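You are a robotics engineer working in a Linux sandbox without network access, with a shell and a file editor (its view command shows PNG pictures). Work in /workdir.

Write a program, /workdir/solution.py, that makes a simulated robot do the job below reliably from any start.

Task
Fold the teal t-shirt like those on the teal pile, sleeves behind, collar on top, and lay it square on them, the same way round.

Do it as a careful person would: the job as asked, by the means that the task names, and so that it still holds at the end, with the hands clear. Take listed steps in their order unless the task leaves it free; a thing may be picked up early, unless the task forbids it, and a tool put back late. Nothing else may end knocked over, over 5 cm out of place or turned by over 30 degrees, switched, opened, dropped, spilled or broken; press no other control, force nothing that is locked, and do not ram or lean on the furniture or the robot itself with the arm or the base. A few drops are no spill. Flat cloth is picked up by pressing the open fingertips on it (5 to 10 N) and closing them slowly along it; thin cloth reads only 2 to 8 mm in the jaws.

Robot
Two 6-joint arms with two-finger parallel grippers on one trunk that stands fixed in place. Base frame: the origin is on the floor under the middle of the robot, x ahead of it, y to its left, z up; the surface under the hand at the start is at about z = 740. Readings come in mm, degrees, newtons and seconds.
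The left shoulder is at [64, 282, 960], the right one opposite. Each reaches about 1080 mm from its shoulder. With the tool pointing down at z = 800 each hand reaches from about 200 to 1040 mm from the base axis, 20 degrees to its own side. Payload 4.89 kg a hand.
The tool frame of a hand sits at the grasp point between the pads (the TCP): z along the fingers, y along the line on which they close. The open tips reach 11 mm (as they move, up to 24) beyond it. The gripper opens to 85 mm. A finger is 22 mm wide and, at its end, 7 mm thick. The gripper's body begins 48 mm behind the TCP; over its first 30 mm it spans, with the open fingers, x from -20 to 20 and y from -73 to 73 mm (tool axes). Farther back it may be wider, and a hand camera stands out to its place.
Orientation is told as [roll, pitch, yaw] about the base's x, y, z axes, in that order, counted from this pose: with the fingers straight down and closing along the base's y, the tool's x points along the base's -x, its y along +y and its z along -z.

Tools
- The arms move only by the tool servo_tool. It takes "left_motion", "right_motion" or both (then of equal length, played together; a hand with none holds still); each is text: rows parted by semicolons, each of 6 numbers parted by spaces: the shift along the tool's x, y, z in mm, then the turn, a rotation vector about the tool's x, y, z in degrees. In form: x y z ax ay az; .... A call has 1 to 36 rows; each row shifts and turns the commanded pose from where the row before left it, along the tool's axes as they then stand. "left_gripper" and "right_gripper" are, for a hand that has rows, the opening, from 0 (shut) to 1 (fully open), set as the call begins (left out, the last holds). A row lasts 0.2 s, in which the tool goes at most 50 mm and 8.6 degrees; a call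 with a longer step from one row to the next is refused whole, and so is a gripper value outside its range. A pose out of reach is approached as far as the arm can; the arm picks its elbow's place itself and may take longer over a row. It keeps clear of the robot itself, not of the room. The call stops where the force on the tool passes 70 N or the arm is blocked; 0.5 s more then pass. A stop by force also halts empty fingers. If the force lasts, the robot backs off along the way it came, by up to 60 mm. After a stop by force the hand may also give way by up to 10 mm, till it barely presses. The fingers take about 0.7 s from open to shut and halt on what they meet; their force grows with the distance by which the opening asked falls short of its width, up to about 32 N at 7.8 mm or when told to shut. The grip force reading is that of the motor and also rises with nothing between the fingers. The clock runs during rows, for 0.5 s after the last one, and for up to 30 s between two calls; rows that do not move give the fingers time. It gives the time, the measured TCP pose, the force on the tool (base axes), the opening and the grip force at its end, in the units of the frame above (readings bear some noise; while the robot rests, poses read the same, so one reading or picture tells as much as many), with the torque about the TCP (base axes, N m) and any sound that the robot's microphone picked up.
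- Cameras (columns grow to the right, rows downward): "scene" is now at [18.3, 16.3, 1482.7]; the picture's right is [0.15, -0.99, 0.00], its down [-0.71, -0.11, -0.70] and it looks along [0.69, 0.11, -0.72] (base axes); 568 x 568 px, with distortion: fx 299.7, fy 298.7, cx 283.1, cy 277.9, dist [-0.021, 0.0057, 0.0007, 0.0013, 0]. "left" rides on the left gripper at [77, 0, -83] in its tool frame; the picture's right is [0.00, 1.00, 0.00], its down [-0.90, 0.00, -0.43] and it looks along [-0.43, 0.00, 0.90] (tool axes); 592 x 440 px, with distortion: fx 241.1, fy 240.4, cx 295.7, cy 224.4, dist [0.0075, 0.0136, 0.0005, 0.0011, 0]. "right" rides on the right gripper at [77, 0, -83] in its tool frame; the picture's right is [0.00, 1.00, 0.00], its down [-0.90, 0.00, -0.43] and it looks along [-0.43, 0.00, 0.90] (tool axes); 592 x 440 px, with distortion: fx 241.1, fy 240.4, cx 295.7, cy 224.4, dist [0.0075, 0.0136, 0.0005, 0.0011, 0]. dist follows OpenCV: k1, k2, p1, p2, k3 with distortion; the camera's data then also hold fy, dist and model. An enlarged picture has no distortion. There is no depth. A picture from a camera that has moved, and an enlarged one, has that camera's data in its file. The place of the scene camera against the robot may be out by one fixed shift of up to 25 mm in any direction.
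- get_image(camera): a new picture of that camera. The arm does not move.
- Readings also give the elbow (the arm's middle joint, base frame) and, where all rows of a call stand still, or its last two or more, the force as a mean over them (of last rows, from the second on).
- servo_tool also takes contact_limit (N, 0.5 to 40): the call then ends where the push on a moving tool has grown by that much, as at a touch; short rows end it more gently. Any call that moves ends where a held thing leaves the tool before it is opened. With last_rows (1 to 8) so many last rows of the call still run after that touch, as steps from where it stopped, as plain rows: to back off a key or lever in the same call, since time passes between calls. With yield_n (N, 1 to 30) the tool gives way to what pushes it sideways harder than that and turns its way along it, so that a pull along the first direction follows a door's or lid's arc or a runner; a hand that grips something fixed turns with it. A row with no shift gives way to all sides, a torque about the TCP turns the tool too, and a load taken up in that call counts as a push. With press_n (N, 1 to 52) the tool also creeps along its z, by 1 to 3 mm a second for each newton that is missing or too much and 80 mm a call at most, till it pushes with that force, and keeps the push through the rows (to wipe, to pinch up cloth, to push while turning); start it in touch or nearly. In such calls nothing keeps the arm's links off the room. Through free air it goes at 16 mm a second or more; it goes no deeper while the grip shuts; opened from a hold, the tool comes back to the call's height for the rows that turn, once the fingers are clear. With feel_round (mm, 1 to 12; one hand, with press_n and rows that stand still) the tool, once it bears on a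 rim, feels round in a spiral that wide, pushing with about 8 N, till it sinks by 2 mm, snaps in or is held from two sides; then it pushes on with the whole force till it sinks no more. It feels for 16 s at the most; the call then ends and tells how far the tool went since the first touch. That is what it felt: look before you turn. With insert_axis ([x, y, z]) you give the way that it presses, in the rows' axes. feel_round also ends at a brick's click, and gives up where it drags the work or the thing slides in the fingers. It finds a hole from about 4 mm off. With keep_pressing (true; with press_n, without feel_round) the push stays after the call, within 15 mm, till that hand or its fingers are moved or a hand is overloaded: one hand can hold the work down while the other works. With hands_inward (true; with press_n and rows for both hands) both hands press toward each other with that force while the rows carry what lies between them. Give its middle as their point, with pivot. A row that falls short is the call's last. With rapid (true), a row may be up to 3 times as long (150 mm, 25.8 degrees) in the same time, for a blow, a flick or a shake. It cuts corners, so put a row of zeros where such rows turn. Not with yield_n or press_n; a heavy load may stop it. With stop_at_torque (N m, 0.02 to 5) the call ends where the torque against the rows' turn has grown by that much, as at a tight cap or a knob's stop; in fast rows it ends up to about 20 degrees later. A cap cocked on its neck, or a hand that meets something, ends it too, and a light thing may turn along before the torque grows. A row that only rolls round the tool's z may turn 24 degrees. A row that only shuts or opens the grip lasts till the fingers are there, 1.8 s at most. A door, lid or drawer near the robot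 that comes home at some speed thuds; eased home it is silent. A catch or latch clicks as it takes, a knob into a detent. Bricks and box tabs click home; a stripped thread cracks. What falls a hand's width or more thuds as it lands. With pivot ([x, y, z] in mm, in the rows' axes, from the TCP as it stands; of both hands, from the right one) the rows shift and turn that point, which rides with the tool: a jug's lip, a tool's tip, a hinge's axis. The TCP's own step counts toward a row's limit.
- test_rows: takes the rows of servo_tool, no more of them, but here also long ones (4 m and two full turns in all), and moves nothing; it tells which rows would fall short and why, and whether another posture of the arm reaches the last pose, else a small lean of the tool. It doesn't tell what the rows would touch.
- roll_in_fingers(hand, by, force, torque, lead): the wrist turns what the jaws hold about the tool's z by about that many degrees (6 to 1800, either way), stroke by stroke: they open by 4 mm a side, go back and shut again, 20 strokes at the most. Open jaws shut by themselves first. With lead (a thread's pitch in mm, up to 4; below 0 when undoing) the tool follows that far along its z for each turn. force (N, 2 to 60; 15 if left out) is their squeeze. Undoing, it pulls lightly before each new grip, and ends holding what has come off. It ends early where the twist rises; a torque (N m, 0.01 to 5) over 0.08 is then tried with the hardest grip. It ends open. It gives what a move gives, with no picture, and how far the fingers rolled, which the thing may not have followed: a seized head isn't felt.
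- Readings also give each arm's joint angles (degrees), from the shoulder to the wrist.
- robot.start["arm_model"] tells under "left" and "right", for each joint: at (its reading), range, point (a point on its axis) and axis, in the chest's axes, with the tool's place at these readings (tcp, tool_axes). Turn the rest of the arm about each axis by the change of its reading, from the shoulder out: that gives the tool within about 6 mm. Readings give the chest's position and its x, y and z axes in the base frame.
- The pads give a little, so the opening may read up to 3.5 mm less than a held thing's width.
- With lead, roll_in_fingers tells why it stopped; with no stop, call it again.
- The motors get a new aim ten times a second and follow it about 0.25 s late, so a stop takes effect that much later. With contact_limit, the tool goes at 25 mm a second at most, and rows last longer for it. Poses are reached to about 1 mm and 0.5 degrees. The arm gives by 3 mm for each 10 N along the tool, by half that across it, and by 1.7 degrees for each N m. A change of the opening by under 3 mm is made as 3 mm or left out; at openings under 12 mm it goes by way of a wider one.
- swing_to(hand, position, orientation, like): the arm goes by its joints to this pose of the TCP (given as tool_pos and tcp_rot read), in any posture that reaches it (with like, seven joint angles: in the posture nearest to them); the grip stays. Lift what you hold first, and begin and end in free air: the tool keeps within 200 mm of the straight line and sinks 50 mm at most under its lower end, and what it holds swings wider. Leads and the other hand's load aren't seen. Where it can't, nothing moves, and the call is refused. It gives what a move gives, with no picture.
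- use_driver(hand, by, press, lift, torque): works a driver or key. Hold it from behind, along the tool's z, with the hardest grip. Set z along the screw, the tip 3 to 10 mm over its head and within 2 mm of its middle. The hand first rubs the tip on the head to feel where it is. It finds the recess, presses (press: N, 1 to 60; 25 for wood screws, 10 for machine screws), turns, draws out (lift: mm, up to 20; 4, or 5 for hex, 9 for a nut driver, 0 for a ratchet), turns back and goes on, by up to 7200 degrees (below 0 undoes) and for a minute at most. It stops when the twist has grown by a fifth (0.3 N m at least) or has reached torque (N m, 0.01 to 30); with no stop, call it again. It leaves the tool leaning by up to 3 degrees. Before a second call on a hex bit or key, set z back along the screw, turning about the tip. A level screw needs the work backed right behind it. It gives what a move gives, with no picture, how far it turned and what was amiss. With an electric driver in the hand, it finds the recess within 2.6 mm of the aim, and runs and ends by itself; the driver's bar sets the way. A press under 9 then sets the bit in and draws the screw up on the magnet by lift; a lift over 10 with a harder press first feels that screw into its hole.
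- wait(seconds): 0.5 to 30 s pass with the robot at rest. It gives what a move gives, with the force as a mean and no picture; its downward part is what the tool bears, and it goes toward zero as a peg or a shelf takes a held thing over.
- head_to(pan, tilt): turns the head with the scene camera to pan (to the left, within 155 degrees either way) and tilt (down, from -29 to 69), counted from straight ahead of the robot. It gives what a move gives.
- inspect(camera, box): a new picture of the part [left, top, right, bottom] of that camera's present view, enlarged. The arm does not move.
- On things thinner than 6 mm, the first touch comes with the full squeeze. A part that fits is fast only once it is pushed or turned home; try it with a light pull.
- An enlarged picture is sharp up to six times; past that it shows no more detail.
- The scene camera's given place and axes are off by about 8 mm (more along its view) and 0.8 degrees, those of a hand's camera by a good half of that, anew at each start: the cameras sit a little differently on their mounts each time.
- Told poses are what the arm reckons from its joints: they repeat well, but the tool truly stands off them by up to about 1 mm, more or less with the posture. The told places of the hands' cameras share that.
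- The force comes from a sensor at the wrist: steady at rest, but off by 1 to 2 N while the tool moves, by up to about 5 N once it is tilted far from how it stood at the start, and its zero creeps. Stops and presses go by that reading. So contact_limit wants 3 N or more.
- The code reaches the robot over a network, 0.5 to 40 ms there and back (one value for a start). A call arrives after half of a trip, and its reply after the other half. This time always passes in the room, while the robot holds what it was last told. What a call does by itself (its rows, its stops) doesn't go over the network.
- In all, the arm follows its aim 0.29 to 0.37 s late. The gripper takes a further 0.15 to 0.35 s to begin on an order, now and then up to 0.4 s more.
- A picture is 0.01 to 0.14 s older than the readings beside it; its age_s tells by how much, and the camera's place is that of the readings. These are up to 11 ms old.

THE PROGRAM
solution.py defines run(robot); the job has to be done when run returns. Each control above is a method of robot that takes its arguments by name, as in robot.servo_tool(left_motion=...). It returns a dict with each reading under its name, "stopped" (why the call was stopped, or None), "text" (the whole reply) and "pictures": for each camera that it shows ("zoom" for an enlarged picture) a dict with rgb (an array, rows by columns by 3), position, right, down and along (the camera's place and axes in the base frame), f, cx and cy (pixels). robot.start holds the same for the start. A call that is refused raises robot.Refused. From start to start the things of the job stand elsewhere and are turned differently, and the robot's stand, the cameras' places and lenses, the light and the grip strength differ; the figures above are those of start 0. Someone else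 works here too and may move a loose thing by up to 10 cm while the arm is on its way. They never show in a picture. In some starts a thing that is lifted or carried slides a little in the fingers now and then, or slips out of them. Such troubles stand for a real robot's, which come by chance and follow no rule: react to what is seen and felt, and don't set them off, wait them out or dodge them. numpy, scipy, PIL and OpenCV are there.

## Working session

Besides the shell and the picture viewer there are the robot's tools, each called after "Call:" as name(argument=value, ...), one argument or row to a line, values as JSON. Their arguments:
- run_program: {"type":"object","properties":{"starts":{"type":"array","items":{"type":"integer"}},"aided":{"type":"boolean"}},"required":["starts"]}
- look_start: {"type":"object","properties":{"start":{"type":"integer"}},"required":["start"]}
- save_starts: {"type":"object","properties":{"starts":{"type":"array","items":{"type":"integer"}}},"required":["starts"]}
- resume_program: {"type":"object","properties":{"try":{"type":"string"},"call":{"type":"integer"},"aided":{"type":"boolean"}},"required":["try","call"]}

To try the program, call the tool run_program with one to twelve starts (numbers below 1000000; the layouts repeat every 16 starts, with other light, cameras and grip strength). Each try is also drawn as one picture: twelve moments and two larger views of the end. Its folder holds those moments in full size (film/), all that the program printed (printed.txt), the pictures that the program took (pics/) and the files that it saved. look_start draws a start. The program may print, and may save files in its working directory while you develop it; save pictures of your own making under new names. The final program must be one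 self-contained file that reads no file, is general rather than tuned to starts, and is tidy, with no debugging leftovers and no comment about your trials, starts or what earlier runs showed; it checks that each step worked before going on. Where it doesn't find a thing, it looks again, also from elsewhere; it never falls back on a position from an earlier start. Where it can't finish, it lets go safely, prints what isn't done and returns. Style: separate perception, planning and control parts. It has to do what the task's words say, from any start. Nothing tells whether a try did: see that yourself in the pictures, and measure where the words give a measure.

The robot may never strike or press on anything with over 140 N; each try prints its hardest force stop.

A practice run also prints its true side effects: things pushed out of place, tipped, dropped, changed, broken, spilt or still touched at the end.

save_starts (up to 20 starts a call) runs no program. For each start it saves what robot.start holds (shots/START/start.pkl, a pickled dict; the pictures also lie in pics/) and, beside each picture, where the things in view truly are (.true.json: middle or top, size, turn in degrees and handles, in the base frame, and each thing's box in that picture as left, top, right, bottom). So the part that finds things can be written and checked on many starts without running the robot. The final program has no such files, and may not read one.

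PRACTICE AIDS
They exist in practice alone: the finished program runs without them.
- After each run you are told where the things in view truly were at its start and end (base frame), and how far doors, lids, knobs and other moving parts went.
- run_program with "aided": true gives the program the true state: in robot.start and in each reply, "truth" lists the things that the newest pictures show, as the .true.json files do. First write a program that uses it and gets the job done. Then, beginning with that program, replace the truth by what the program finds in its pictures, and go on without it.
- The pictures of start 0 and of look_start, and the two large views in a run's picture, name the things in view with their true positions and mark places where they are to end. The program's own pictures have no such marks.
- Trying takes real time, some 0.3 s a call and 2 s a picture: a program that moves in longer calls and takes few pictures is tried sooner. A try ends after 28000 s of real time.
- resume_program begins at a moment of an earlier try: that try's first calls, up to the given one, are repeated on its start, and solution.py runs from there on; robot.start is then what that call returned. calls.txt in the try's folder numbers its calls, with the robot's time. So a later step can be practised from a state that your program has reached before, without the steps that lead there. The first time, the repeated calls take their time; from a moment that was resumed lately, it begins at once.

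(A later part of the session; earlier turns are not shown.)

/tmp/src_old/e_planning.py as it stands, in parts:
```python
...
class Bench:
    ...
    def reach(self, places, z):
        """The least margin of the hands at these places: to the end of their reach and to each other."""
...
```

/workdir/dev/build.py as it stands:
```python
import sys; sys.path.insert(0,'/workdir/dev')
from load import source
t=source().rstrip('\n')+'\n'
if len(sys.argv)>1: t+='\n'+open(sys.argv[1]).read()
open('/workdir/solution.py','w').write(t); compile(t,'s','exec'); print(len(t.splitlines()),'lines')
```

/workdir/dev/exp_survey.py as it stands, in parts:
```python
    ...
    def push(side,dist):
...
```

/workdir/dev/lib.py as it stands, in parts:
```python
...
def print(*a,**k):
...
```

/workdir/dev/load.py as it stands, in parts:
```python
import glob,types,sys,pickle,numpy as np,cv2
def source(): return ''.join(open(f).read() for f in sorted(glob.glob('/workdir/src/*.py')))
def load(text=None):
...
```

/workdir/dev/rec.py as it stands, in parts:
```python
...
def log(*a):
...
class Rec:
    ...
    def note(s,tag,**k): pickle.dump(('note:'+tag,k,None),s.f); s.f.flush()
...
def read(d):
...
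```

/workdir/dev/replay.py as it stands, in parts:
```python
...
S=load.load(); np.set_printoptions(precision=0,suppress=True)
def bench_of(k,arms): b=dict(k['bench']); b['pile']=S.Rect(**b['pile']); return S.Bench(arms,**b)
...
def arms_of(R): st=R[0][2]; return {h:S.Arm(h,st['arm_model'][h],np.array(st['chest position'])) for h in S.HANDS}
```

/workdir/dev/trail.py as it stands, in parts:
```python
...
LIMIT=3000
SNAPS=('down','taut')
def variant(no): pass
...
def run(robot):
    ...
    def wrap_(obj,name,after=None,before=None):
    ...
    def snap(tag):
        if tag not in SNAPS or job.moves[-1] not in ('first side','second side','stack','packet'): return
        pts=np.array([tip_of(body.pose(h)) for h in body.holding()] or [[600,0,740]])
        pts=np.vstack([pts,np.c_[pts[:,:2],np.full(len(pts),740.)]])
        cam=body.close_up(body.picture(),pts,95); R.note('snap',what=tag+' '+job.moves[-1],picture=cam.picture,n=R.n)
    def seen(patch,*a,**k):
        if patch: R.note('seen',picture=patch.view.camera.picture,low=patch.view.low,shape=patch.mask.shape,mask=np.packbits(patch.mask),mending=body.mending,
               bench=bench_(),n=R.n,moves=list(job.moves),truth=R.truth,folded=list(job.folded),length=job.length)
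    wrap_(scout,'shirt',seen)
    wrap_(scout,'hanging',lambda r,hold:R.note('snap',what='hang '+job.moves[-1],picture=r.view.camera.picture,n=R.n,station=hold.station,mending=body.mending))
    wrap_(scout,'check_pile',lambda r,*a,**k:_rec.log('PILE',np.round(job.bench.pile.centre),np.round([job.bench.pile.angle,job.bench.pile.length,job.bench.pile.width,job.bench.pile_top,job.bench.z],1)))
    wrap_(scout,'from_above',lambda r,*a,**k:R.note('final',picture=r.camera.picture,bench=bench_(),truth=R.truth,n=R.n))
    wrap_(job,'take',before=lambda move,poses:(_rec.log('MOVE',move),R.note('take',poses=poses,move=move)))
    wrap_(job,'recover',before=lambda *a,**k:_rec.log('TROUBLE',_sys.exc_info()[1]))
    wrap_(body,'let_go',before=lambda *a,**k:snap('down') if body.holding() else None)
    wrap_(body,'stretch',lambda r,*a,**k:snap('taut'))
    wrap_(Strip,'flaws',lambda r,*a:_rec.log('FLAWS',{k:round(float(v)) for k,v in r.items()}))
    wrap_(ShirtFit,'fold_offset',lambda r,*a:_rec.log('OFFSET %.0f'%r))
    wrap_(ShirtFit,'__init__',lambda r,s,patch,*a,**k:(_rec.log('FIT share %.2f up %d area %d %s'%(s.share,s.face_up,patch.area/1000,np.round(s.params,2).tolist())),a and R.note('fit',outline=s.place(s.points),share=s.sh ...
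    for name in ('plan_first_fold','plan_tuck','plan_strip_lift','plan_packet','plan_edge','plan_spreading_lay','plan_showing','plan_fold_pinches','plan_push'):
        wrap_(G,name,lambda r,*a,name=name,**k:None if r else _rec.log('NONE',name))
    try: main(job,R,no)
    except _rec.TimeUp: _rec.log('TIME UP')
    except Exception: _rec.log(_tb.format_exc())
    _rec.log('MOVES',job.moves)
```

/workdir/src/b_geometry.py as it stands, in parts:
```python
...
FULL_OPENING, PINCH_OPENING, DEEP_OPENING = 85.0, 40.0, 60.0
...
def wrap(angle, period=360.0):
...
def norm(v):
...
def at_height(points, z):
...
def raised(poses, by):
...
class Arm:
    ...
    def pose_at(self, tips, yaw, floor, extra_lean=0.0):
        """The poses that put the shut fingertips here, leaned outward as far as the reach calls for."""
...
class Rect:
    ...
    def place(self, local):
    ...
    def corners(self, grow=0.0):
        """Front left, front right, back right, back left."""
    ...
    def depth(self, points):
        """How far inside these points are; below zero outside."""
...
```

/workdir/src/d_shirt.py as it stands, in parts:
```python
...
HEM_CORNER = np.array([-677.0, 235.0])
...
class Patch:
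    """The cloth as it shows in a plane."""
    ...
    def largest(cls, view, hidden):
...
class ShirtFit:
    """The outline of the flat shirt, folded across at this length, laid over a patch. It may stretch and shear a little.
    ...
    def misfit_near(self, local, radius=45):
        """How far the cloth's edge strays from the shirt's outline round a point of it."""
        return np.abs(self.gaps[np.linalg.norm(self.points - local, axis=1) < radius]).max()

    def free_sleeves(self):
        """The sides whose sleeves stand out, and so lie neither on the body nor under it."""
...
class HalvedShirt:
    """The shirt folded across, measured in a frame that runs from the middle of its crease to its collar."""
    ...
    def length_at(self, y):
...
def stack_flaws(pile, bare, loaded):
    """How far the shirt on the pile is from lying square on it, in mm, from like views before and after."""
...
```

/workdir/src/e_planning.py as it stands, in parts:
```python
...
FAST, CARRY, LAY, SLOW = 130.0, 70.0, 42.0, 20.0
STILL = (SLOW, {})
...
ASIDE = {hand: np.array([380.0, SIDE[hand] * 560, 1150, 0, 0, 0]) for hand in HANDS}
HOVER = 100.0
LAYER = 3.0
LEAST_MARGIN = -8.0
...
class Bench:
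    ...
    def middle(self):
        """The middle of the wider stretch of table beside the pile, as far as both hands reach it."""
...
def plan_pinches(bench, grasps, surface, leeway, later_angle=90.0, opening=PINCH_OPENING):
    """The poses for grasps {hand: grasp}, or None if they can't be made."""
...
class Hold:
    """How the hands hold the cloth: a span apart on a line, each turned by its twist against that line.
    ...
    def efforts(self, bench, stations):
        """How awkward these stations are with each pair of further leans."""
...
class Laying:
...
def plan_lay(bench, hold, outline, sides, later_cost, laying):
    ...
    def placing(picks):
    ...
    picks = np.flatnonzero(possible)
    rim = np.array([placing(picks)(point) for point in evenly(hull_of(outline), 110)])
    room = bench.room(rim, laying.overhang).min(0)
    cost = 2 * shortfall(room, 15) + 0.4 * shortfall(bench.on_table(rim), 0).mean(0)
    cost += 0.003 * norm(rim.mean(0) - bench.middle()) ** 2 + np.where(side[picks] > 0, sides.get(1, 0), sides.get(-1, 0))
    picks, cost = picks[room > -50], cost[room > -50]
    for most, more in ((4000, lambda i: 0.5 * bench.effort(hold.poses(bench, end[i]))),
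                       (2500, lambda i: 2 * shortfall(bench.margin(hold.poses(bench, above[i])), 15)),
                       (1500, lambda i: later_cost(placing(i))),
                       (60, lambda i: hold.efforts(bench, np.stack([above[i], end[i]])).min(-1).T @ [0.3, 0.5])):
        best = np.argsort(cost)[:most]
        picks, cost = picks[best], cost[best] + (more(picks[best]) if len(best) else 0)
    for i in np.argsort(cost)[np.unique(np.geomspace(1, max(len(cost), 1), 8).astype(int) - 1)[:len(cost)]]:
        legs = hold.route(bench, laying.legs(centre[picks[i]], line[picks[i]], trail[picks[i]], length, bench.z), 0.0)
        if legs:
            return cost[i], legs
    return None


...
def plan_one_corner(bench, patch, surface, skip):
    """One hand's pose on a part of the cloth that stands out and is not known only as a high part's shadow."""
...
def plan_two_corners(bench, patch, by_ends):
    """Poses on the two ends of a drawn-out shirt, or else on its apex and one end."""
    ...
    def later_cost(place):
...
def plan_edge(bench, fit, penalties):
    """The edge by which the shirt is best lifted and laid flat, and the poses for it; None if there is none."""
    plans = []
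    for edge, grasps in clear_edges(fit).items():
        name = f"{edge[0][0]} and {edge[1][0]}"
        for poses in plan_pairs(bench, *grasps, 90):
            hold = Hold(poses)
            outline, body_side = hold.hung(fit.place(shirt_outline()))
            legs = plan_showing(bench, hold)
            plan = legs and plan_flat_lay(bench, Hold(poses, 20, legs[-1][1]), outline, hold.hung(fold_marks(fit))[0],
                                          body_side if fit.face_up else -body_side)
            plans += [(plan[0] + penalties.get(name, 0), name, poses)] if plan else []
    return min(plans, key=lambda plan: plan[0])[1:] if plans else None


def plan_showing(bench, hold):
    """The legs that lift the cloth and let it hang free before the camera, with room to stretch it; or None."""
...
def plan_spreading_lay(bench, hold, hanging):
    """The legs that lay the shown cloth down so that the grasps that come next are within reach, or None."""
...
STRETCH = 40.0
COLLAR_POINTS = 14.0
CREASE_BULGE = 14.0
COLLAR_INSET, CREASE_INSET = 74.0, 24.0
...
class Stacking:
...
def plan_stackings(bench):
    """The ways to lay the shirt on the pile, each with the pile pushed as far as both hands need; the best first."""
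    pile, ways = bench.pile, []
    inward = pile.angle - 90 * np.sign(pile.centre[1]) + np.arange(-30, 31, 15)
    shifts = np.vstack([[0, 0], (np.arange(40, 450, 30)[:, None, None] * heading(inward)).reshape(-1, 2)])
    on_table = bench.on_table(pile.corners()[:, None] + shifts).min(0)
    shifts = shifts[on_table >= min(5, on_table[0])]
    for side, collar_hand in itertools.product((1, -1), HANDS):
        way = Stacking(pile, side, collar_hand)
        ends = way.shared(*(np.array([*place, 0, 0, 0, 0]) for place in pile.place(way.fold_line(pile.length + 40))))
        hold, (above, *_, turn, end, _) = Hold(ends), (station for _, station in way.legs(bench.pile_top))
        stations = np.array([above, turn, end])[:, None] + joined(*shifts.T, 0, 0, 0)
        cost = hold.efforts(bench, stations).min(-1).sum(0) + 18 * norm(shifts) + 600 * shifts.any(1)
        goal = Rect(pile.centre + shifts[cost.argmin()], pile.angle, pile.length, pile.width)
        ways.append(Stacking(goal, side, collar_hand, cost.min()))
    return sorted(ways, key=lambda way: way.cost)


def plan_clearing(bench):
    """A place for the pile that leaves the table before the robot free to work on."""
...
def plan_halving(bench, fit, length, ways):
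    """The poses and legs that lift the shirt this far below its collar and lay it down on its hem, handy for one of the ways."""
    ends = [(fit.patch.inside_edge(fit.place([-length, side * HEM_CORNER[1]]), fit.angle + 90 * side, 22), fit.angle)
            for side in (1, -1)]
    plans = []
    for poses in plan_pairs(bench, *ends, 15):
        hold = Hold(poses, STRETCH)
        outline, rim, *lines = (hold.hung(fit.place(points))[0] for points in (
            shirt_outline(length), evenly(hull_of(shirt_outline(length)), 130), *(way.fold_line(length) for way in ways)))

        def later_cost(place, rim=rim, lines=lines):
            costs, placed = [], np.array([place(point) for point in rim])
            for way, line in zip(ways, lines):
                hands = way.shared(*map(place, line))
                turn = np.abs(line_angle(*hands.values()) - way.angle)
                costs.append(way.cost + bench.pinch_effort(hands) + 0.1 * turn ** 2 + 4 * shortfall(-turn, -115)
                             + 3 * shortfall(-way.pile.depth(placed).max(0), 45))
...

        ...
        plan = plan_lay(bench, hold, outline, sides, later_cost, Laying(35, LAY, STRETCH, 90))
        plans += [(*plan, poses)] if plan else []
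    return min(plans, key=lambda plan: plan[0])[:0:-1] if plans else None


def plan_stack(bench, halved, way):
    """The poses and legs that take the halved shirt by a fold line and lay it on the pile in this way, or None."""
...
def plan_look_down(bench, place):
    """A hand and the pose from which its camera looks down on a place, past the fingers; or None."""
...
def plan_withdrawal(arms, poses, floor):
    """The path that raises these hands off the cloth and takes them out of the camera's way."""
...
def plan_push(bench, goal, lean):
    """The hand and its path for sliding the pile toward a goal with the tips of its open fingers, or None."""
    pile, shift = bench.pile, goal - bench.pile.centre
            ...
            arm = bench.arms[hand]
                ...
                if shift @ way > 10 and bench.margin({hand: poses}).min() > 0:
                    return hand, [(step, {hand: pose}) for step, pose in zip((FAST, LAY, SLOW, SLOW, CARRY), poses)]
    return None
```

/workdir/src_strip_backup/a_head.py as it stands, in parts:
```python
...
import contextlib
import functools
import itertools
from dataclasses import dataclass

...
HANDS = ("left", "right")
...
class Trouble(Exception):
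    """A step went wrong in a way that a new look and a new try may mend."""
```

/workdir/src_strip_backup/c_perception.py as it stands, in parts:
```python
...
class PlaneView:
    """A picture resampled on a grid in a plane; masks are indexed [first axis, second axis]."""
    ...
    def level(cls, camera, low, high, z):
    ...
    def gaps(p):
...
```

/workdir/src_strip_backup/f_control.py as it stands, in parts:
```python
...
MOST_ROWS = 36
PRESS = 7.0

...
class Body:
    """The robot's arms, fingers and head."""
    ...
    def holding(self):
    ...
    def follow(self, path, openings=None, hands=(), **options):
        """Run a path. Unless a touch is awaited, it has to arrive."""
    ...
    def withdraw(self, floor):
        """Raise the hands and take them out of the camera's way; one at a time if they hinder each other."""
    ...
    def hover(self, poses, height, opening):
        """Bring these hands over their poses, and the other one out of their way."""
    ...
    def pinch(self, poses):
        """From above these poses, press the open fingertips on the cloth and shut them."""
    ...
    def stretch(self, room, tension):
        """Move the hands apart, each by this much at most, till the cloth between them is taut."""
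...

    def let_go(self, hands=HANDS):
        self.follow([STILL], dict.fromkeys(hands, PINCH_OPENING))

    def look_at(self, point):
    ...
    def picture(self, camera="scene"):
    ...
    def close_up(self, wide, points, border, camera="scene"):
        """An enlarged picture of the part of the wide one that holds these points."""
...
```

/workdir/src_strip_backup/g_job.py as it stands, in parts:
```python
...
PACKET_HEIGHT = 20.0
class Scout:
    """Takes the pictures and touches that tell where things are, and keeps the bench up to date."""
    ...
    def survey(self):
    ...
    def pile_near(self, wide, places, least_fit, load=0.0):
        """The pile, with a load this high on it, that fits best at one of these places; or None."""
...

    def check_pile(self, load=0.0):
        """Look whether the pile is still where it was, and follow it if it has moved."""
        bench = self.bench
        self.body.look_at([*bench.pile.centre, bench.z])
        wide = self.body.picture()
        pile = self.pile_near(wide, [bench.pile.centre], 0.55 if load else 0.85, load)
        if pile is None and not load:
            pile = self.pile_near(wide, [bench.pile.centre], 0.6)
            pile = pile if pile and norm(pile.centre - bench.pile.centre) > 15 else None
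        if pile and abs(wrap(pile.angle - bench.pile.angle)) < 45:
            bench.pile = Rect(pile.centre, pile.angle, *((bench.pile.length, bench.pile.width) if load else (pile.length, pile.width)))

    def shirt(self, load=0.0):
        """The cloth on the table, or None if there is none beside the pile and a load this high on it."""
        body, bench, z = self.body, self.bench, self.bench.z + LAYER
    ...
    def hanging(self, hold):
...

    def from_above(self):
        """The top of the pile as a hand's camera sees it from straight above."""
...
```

```bash
cd /workdir; cat > dev/ed.py <<'EOF'
def sub(path,old,new,count=1):
    s=open(path).read(); assert old in s,(path,old[:70]); open(path,'w').write(s.replace(old,new,count))
def between(path,a,b,new):
    s=open(path).read(); i=s.index(a); j=s.index(b,i) if b else len(s); open(path,'w').write(s[:i]+new+s[j:])
A,G,C,D,E,F,J=('/workdir/src/'+n+'.py' for n in 'a_head b_geometry c_perception d_shirt e_planning f_control g_job'.split())
EOF
python3 - <<'EOF'
import sys; sys.path.insert(0,'dev')
from ed import *
sub(E,'''(1500, lambda i: later_cost(placing(i))),
                       (60, lambda i: hold.efforts(bench, np.stack([above[i], end[i]])).min(-1).T @ [0.3, 0.5])):''','''(1500, lambda i: later_cost(placing(i)))):''')
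sub(E,'np.geomspace(1, max(len(cost), 1), 8)','np.geomspace(1, max(len(cost), 1), 9)')
sub(E,'np.array([*place, 0, 0, 0, 0]) for place in pile.place','np.array([*place, 0, pile.angle, 0, 0]) for place in pile.place')
sub(E,'    return min(plans, key=lambda plan: plan[0])[:0:-1] if plans else None','    return min(plans, key=lambda plan: plan[0])[1:] if plans else None')
sub(E,'plans += [(*plan, poses)] if plan else []','plans += [(plan[0], poses, plan[1])] if plan else []')
sub(E,'CREASE_BULGE = 14.0','CREASE_BULGE = 15.0')
sub(D,'''        return np.abs(self.gaps[np.linalg.norm(self.points - local, axis=1) < radius]).max()''','''        return max(np.abs(self.gaps[norm(self.points - local) < radius]), default=np.inf)''')
sub(A,'from dataclasses import dataclass','from dataclasses import dataclass, replace')
sub(A,'import functools\n','')
sub(F,'PRESS = 7.0','PRESS = 8.0')
sub(F,'''    def let_go(self, hands=HANDS):
        self.follow([STILL], dict.fromkeys(hands, PINCH_OPENING))''','''    def let_go(self, hands=HANDS):
        self.follow([STILL], dict.fromkeys(hands, RELEASE_OPENING))''')
sub(F,'PRESS = 8.0\n','PRESS = 8.0\nRELEASE_OPENING = 30.0\n')
between(J,'    def check_pile','    def shirt(','''    def check_pile(self, load=0.0):
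        """Look whether the pile is still where it was and follow it if it has moved. Tells whether it shows clearly."""
        bench = self.bench
        self.body.look_at([*bench.pile.centre, bench.z])
        wide = self.body.picture()
        pile = clear = self.pile_near(wide, [bench.pile.centre], 0.55 if load else 0.85, load)
        if pile is None and not load:
            pile = self.pile_near(wide, [bench.pile.centre], 0.6)
            pile = pile if pile and norm(pile.centre - bench.pile.centre) > 15 else None
        if pile and abs(wrap(pile.angle - bench.pile.angle)) < 45:
            bench.pile = replace(bench.pile, centre=pile.centre, angle=pile.angle) if load or not clear else pile
        return clear is not None

''')
between(J,'    def from_above',None,'''    def from_above(self, margin):
        """The cloth within this margin of the pile, as a hand's camera sees it from straight above; or None."""
        body, bench = self.body, self.bench
        plan = plan_look_down(bench, bench.pile.centre)
        if plan is None:
            raise Trouble("no way to look down on the pile")
        hand, pose = plan
        body.hover({hand: pose}, 0, FULL_OPENING)
        body.follow([STILL], hands=[hand])
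        z, rim = bench.pile_top + PACKET_HEIGHT / 2, bench.pile.corners(90)
        view = PlaneView.level(body.close_up(body.picture(hand), at_height(rim, z), 0, hand), rim.min(0), rim.max(0), z)
        body.withdraw(bench.z)
        return Patch.largest(view, bench.pile.depth(view.grid) < -margin)


# ----------------------------------------------------------------------------------------
# The job
# ----------------------------------------------------------------------------------------

MOST_STEPS = 60
MOST_STACKINGS = 4
FOLD_TENSION = 5.0
FOLD_TOLERANCE, STACK_TOLERANCE = 18.0, 21.0


class Job:
    """Look, take the step that the shirt's state calls for, and look again."""

    def __init__(self, robot):
        self.body = Body(robot)
        self.scout = Scout(self.body)
        self.pile_home = None
        self.bare_pile = None
        self.halved = False
        self.on_pile = False
        self.moves = []

    @property
    def bench(self):
        return self.scout.bench

    @property
    def packet_length(self):
        return self.bench.pile.length + COLLAR_POINTS

    # Parts of moves

    def take(self, move, poses, opening=PINCH_OPENING):
        self.moves.append(move)
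        self.body.hover(poses, HOVER, opening)
        self.body.pinch(poses)

    def take_taut(self, move, poses, opening=PINCH_OPENING):
        """Take a fold line by its ends and pull it straight."""
        self.take(move, poses, opening)
        self.body.carry([(SLOW, {hand: raised(pose, 25) for hand, pose in self.body.holding().items()}), STILL])
        self.body.stretch(STRETCH, FOLD_TENSION)

    def carry(self, legs, stretch=0.0):
        self.body.carry(legs and Hold(self.body.holding(), stretch).path(self.bench, legs, 2 * LEAST_MARGIN))

    def lay(self, legs, stretch=0.0):
        self.carry(legs, stretch)
        self.body.let_go()
        self.body.withdraw(self.bench.z)

    def hang_and_lay(self):
        """Let the held cloth hang out, and lay it down where the next step can get at it."""
        body = self.body
        self.halved = False
        self.carry(plan_showing(self.bench, Hold(body.holding())))
        self.on_pile = False
        if len(body.holding()) == 2:
            body.stretch(min(150.0, max(820 - Hold(body.holding()).span, 10) / 2), 3.5)
        else:
            body.follow([STILL] * 2, hands=body.holding())
        hold = Hold(body.holding(), -14)
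        self.lay(plan_spreading_lay(self.bench, hold, self.scout.hanging(hold)), -14)

    def lift_and_lay(self, move, poses):
        self.body.look_at([*self.bench.middle(), self.bench.z + 280])
        self.take(move, poses)
        self.hang_and_lay()

    def slide_pile(self, goal):
        """Push the pile to a place, looking after each push. Leaned fingers keep off a shirt that lies on it."""
        body, bench = self.body, self.bench
        for _ in range(4):
            plan = norm(goal - bench.pile.centre) > 20 and plan_push(bench, goal, 25 if self.on_pile else 0)
            if not plan:
                return
            if self.pile_home is None:
                self.pile_home = bench.pile.centre
            hand, path, shift = plan
            body.hover(path[0][1], 0, FULL_OPENING)
            body.follow(path[1:])
            bench.pile = replace(bench.pile, centre=bench.pile.centre + shift)
            body.withdraw(bench.z)
            self.scout.check_pile(PACKET_HEIGHT if self.on_pile else 0.0)

    # Moves

    def spread(self, fit):
        """One move toward a shirt that lies flat and face up."""
        bench, patch, recent = self.bench, fit.patch, self.moves[-4:]
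        plan = None
        if fit.share > 0.45 and patch.area > (140000 if self.halved else 180000):
            plan = plan_edge(bench, fit, {move: 6000 * recent.count(move) for move in recent})
        stuck = recent[-3:] == ["apex"] * 3 or recent[-1:] in ([], ["trouble"]) and patch.area < 150000
        if plan is None and not stuck:
            by_ends = self.halved or recent[-1:] == ["one corner"]
            plan = "ends" if by_ends else "apex", plan_two_corners(bench, patch, by_ends)
        if plan is None or plan[1] is None:
            plan = "one corner", plan_one_corner(bench, patch, bench.z + 2 * LAYER, recent.count("trouble"))
        if plan[1] is None:
            raise Trouble("no part of the shirt is within reach")
        self.lift_and_lay(*plan)

    def take_off_pile(self):
        bench = self.bench
        along, across = [(0.25, 0), (0, 0.3), (0, -0.3), (-0.3, 0)][self.moves[-8:].count("trouble") % 4]
        grasp = bench.pile.place([along * bench.pile.length, across * bench.pile.width]), bench.pile.angle
        hands = sorted(HANDS, key=lambda hand: norm(grasp[0] - bench.arms[hand].base))
        poses = next(filter(None, (plan_pinches(bench, {hand: grasp}, bench.pile_top + PACKET_HEIGHT, 90) for hand in hands)), None)
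        if poses is None:
            raise Trouble("the top of the pile is out of reach")
        self.lift_and_lay("one corner", poses)

    def halve(self, fit, length, ways):
        """Lift the shirt this far below its collar and lay it down on its hem. Tells whether that could be planned."""
        plan = plan_halving(self.bench, fit, length, ways)
        if plan:
            self.take_taut("across", plan[0])
            self.lay(plan[1])
            self.halved = True
        return bool(plan)

    def stack(self, halved, ways):
        """Lay the halved shirt on the pile, or first bring the pile within reach. Tells whether either could be planned."""
        bench = self.bench
        for way in ways:
            way = replace(way, pile=bench.pile) if self.moves[-1] == "push" else way
            plan = way.pile.depth(halved.patch.outline).max() < -15 and plan_stack(bench, halved, way)
            if plan and norm(way.pile.centre - bench.pile.centre) > 20:
                self.moves.append("push")
                self.slide_pile(way.pile.centre)
            elif plan:
                self.bare_pile = self.scout.from_above(25)
                self.take_taut("stack", plan[0], DEEP_OPENING)
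                self.halved, self.on_pile = False, True
                self.lay(plan[1])
            if plan:
                return True
        return False

    def fold(self, fit):
        """The next folding move, if the shirt lies well enough for it. Tells whether one was made."""
        bench, length = self.bench, self.packet_length - CREASE_BULGE
        slack = min(2 * self.moves.count("across") + self.moves.count("shoulder and shoulder"), 14)
        if not fit.face_up or fit.share < 0.55 or not fit.free_sleeves():
            return False
        ways = [way for way in plan_stackings(bench) if way.side in fit.free_sleeves()]
        if not self.halved:
            flat = max(fit.misfit_near([-length, side * HEM_CORNER[1]], 55) for side in (1, -1)) < 16 + slack
            return flat and self.halve(fit, length, ways)
        halved = HalvedShirt(fit)
        if max(halved.flaws(self.packet_length, bench.pile.width).values()) > FOLD_TOLERANCE - 2 + slack:
            return False
        return self.stack(halved, ways) or self.moves[-3:].count("across") < 2 and self.halve(fit, halved.length_at(0) - 16, ways)

    def step(self):
        """Look at the shirt and do what comes next. Tells whether there is a shirt to work on."""
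        pile_is_bare = not self.on_pile and self.scout.check_pile()
        patch = self.scout.shirt(3 * PACKET_HEIGHT if self.on_pile else 0.0)
        if patch is None and pile_is_bare:
            return False
        if patch is None or self.on_pile and patch.area < 20000:
            self.take_off_pile()
        else:
            fit = ShirtFit(patch, self.packet_length if self.halved else np.inf)
            if not self.fold(fit):
                self.spread(fit)
        return True

    def recover(self):
        """Put down whatever is still held and clear the view."""
        body, bench = self.body, self.bench
        self.moves.append("trouble")
        held = body.holding()
        if held and max(pose[2] for pose in held.values()) > bench.z + 120:
            self.halved = False
            hand = min(held, key=lambda h: norm(bench.middle() - body.arms[h].base))
            other = HANDS[1 - HANDS.index(hand)]
            with contextlib.suppress(Trouble):
                body.let_go([other])
                body.follow(plan_withdrawal(body.arms, {other: body.pose(other)}, bench.z) + [(FAST, {other: ASIDE[other]})])
                self.hang_and_lay()
                self.moves.append("one corner")
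            with contextlib.suppress(Trouble):
                if hand in body.holding():
                    body.follow([(CARRY, {hand: body.arms[hand].pose_at(np.append(bench.middle(), bench.z + 60), 0, bench.z)})])
        with contextlib.suppress(Trouble):
            body.let_go()
        body.withdraw(bench.z)

    def put_shirt_on_pile(self):
        """Work till the shirt lies well on the pile. Tells what is amiss in the end."""
        with contextlib.suppress(Trouble):
            self.slide_pile(plan_clearing(self.bench))
        for _ in range(MOST_STEPS):
            try:
                if not self.step():
                    return ["the shirt is no longer on the table"]
                if self.moves[-1] == "stack":
                    flaws = stack_flaws(self.bench.pile, self.bare_pile, self.scout.from_above(85))
                    amiss = [f"the shirt on the pile is {flaw}" for flaw, size in flaws.items() if size > STACK_TOLERANCE]
                    if not amiss or self.moves.count("stack") >= MOST_STACKINGS:
                        return amiss
            except Trouble:
                self.recover()
        return ["the shirt isn't folded and on the pile"]

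    def put_pile_back(self):
        """Tells what is amiss in the end."""
        for _ in range(3):
            if self.pile_home is None or norm(self.pile_home - self.bench.pile.centre) < 25:
                return []
            try:
                self.slide_pile(self.pile_home)
            except Trouble:
                self.recover()
                self.scout.check_pile(PACKET_HEIGHT if self.on_pile else 0.0)
        return ["the pile isn't back in its place"] * int(norm(self.pile_home - self.bench.pile.centre) > 40)

    def run(self):
        try:
            self.scout.survey()
            amiss = self.put_shirt_on_pile() + self.put_pile_back()
        except Trouble as trouble:
            amiss = [str(trouble)]
        for text in amiss:
            print(f"Not done: {text}.")


def run(robot):
    Job(robot).run()
''')
sub(E,'''    """The hand and its path for sliding the pile toward a goal with the tips of its open fingers, or None."""''','''    """The hand, its path and the pile's shift for sliding it toward a goal with the tips of the open fingers; or None."""''')
sub(E,'''                    return hand, [(step, {hand: pose}) for step, pose in zip((FAST, LAY, SLOW, SLOW, CARRY), poses)]''','''                    return hand, [(step, {hand: pose}) for step, pose in zip((FAST, LAY, SLOW, SLOW, CARRY), poses)], end - contact''')
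T='dev/trail.py'
sub(T,"('first side','second side','stack','packet')","('across','stack')")
sub(T,"folded=list(job.folded),length=job.length)","halved=job.halved)")
sub(T,"R.note('final',picture=r.camera.picture,","r and R.note('final',picture=r.view.camera.picture,")
sub(T,"lambda move,poses:","lambda move,poses,*a:")
between(T,"    wrap_(Strip","    wrap_(ShirtFit,'__init__'","""    wrap_(HalvedShirt,'flaws',lambda r,*a:_rec.log('FLAWS',{k:round(float(v)) for k,v in r.items()}))
    wrap_(G,'stack_flaws',lambda r,*a:_rec.log('FINAL',{k:np.round(float(v)) for k,v in r.items()}))
    wrap_(G,'plan_stackings',lambda r,b:_rec.log('WAYS',[(w.side,w.collar_hand[0],int(w.cost),np.round(w.pile.centre-b.pile.centre).astype(int).tolist()) for w in r]))
""")
sub(T,"('plan_first_fold','plan_tuck','plan_strip_lift','plan_packet','plan_edge','plan_spreading_lay','plan_showing','plan_fold_pinches','plan_push')","('plan_halving','plan_stack','plan_edge','plan_spreading_lay','plan_showing','plan_push')")
sub(T,"SNAPS=('down','taut')","SNAPS=('down',)")
EOF
python3 dev/build.py; cat dev/mocksol.py dev/trymock.py dev/view.py
cat > /tmp/ways.py <<'EOF'
import sys; sys.path.insert(0,'dev')
from replay import *
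for d in sorted(glob.glob('runs/010_*')):
    R=rec.read(d); arms=arms_of(R); k=[k for n,k,_ in R if n=='note:seen'][0]; b=bench_of(k,arms); t=time.time()
    c=S.plan_clearing(b); sh=c-b.pile.centre; b.pile.centre=c
    w=S.plan_stackings(b); print(d[-2:],b.pile.centre,round(b.pile.angle),sh,[(x.side,x.collar_hand[0],int(x.cost),(x.pile.centre-b.pile.centre).astype(int).tolist()) for x in w],'%.1fs'%(time.time()-t))
EOF
OMP_NUM_THREADS=1 python3 /tmp/ways.py
```

```text
1796 lines
import sys,os; sys.path.insert(0,'/workdir/dev')
import load,mock
S=load.load(open('/workdir/solution.py').read()); no=int(sys.argv[1]); d=f'/tmp/m_start{no}'; os.system(f'rm -rf {d}; mkdir {d}'); os.chdir(d)
M=mock.Mock(S,no); S.run(M); print(M.result(),M.warn[:3]); os.system("grep -v '^#' log.txt | cut -c1-170")
import sys,time,traceback,os; sys.path.insert(0,'/workdir/dev')
import numpy as np,cv2,load,mock
S=load.load(); np.set_printoptions(precision=0,suppress=True); L=[]
def spy(name,show):
    f=getattr(S,name)
    def g(*a,**k):
        t=time.process_time(); r=f(*a,**k); t=time.process_time()-t; m=show(r,*a)
        if m: L.append(m+(' (%.1fs)'%t if t>0.9 else ''))
        return r
    setattr(S,name,g)
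spy('plan_first_fold',lambda r,*a:'F1 %s'%(r and '%.0f %s'%(r[0],r[1][-1][1][[0,1,3]])))
spy('plan_packet',lambda r,*a:'packet %s'%(r and r[-1][1][[0,1,3]]))
spy('plan_pile_goal',lambda r,*a:'goal %s'%r.centre if not any('goal' in l for l in L) else None)
spy('plan_tuck',lambda r,*a:None if r else 'NO TUCK')
spy('plan_strip_lift',lambda r,*a:None if r else 'NO LIFT')
spy('plan_pinches',lambda r,b,g,*a:None if r or len(g)<2 else 'nopinch %s'%np.ravel([v[0] for v in g.values()]))
spy('plan_edge',lambda r,*a:'edge %s'%(r and r[0]))
spy('plan_spreading_lay',lambda r,*a:'lay %s'%(r and r[-1][1][[0,1,3]]))
spy('plan_showing',lambda r,*a:None if r else 'NO SHOW')
fl=S.Strip.flaws
def flaws(s,w): r=fl(s,w); L.append('flaws %s'%np.array(list(r.values()))); return r
S.Strip.flaws=flaws
fo=S.ShirtFit.fold_offset
def fo2(s,side): r=fo(s,side); L.append('offset %.0f share %.2f'%(r,s.share)); return r
S.ShirtFit.fold_offset=fo2
for no in map(int,sys.argv[2:]):
    flat=None; L.clear()
    if sys.argv[1]!='heap':
        near,left,pl=mock.LAY[no%16]; flat=np.array([near+300,min(left-380,pl+480),float(sys.argv[1])])
    M=mock.Mock(S,no,flat); job=S.Job(M); t=time.time(); S.MOST_STEPS=int(os.environ.get('N',10)); S.STRIP_TOLERANCE=160
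    rec=job.recover
    def recover(*a):
        L.append('TROUBLE %s %s'%(job.moves[-1:],sys.exc_info()[1])); rec(*a)
    job.recover=recover
    try: job.run()
    except KeyboardInterrupt: pass
    except Exception: traceback.print_exc()
    print(no,mock.LAY[no%16][0],job.moves,'clock %.0f real %.0f'%(M.clock,time.time()-t),M.result(),M.warn[:2],len(M.warn),'\n    ','; '.join(L),flush=True)
    M.snap(); F=M.film; F=[F[i] for i in np.unique(np.linspace(0,len(F)-1,48).astype(int))]
    cv2.imwrite(f'/tmp/mock{no}.png',load.tile(F,6))
# view.py run_dir out [kinds] [first:last] : sheet of what the program saw and did
import sys; sys.path.insert(0,'/workdir/dev')
import rec,load,numpy as np,cv2
S=load.load()
def frames(d,kinds=('seen','snap','final'),size=300,gain=1.25):
    R=rec.read(d); out=[]; last=None; n=0
    for name,k,r in R:
        if name=='note:seen':
            b=k['bench']; cam=S.Camera(k['picture'],k['mending']); m=np.unpackbits(k['mask'])[:np.prod(k['shape'])].reshape(k['shape'])
            c=k['low']+2*np.array([(a.min()+a.max())/2 for a in np.nonzero(m)]); v=S.PlaneView.level(cam,c-470,c+470,b['z']+3); im=load.show(v,gain)
            o=cv2.findContours(m,cv2.RETR_EXTERNAL,cv2.CHAIN_APPROX_NONE)[0][0][:,0,::-1]*2+k['low']
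            load.poly(im,v,[b['low'],[b['low'][0],b['high'][1]],b['high'],[b['high'][0],b['low'][1]]],(255,128,0))
            last=[im,v,'#%d'%k['n'],False]
            if 'seen' in kinds: out.append(last)
        elif name=='note:fit' and last and not last[3]:
            load.poly(last[0],last[1],k['outline'],(0,255,255) if k['up'] else (255,0,255)); last[2]+=' %.2f'%k['share']
        elif name=='note:take' and last:
            for h,p in k['poses'].items():
                t=S.tip_of(p)[:2]; a=S.axes_of(p)[:2,1]*20; load.poly(last[0],last[1],[t-a,t+a],(0,0,255) if h=='left' else (0,160,255),th=4)
            last[2]+=' '+k['move']; last[3]=True
        elif name[5:] in ('snap','final') and name[5:] in kinds:
            out.append([np.clip(k['picture']['rgb'][...,::-1]*gain,0,255).astype('u1'),None,'#%s %s'%(k.get('n',''),k.get('what','final'))])
    ims=[]
    for o in out:
        f=size/max(o[0].shape[:2]); im=cv2.resize(o[0],None,fx=f,fy=f,interpolation=cv2.INTER_AREA)
        cv2.rectangle(im,(0,0),(8*len(o[2]),14),(0,0,0),-1); cv2.putText(im,o[2],(2,11),0,0.42,(255,255,255),1); ims.append(im)
    return ims
if __name__=='__main__':
    a=sys.argv; kinds=a[2].split(',') if len(a)>2 else ('seen','snap','final'); size=int(a[4]) if len(a)>4 else 260; ims=[]
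    for d in a[1].split(','):
        f=frames('/workdir/runs/'+d,kinds,size); ims+=eval('f[%s]'%a[3]) if len(a)>3 else f
    cv2.imwrite('/tmp/o.png',load.tile(ims,1820//size)); print(len(ims))
32 [ 562. -486.] 2 [0. 0.] [(-1, 'r', 4745, [-29, 95]), (1, 'r', 5164, [-5, 159]), (-1, 'l', 6688, [-64, 210]), (1, 'l', 6811, [-73, 238])] 0.5s
33 [ 573. -436.] -11 [0. 0.] [(-1, 'r', 2757, [0, 0]), (1, 'r', 3501, [0, 0]), (-1, 'l', 6271, [-71, 208]), (1, 'l', 6534, [-71, 208])] 0.6s
34 [ 754. -585.] -14 [0. 0.] [(-1, 'r', 6870, [-59, 211]), (1, 'r', 7034, [-51, 182]), (1, 'l', 17794, [-4, 429]), (-1, 'l', 18774, [-4, 429])] 0.6s
35 [ 708. -568.] -3 [0. 0.] [(-1, 'r', 6991, [-53, 244]), (1, 'r', 7022, [-114, 222]), (-1, 'l', 10286, [-84, 390]), (1, 'l', 10385, [-91, 420])] 0.5s
36 [ 712. -519.] -21 [0. 0.] [(-1, 'r', 5121, [-20, 128]), (1, 'r', 5228, [-15, 98]), (-1, 'l', 10782, [-58, 365]), (1, 'l', 11507, [-48, 306])] 0.5s
37 [ 819. -521.] 0 [0. 0.] [(-1, 'r', 7149, [-123, 217]), (1, 'r', 7390, [-108, 191]), (-1, 'l', 11607, [-107, 416]), (1, 'l', 11686, [-107, 416])] 0.6s
38 [ 681. -453.] 19 [0. 0.] [(1, 'r', 6356, [-62, 179]), (-1, 'r', 6411, [-62, 179]), (-1, 'l', 7797, [-62, 179]), (1, 'l', 8332, [-19, 279])] 0.4s
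39 [ 718. -486.] -4 [0. 0.] [(-1, 'r', 5581, [-44, 89]), (1, 'r', 5615, [-58, 116]), (-1, 'l', 8614, [-124, 250]), (1, 'l', 8873, [-124, 250])] 0.6s
40 [ 703. -551.] 3 [0. 0.] [(1, 'r', 6918, [-67, 209]), (-1, 'r', 6953, [-49, 152]), (-1, 'l', 10972, [-21, 429]), (1, 'l', 11061, [-19, 399])] 0.4s
41 [ 475. -305.] 5 [   0. -156.] [(1, 'r', 1736, [0, 0]), (-1, 'r', 1915, [0, 0]), (-1, 'l', 2333, [0, 0]), (1, 'l', 2535, [0, 0])] 0.6s
42 [ 423. -244.] -8 [   0. -212.] [(1, 'l', 1326, [0, 0]), (-1, 'l', 1544, [0, 0]), (-1, 'r', 2210, [0, 0]), (1, 'r', 3270, [61, 79])] 0.5s
46 [ 467. -334.] 5 [0. 0.] [(1, 'r', 1878, [0, 0]), (-1, 'r', 1925, [0, 0]), (-1, 'l', 2888, [0, 0]), (1, 'l', 3138, [0, 0])] 0.4s
```

```bash
cd /workdir; ls; ls dev src; wc -l src/*.py
```

```text
dev
pics
runs
shots
solution.py
src
src_strip_backup
start0
dev:
__pycache__
bench.py
build.py
ed.py
exp.py
exp_survey.py
geo.py
lib.py
load.py
mock.py
mockexp.py
mocksol.py
rec.py
replay.py
sheet.py
trail.py
trymock.py
view.py
xview.py

src:
a_head.py
b_geometry.py
c_perception.py
d_shirt.py
e_planning.py
f_control.py
g_job.py
   24 src/a_head.py
  197 src/b_geometry.py
  271 src/c_perception.py
  192 src/d_shirt.py
  590 src/e_planning.py
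  153 src/f_control.py
  369 src/g_job.py
 1796 total
```

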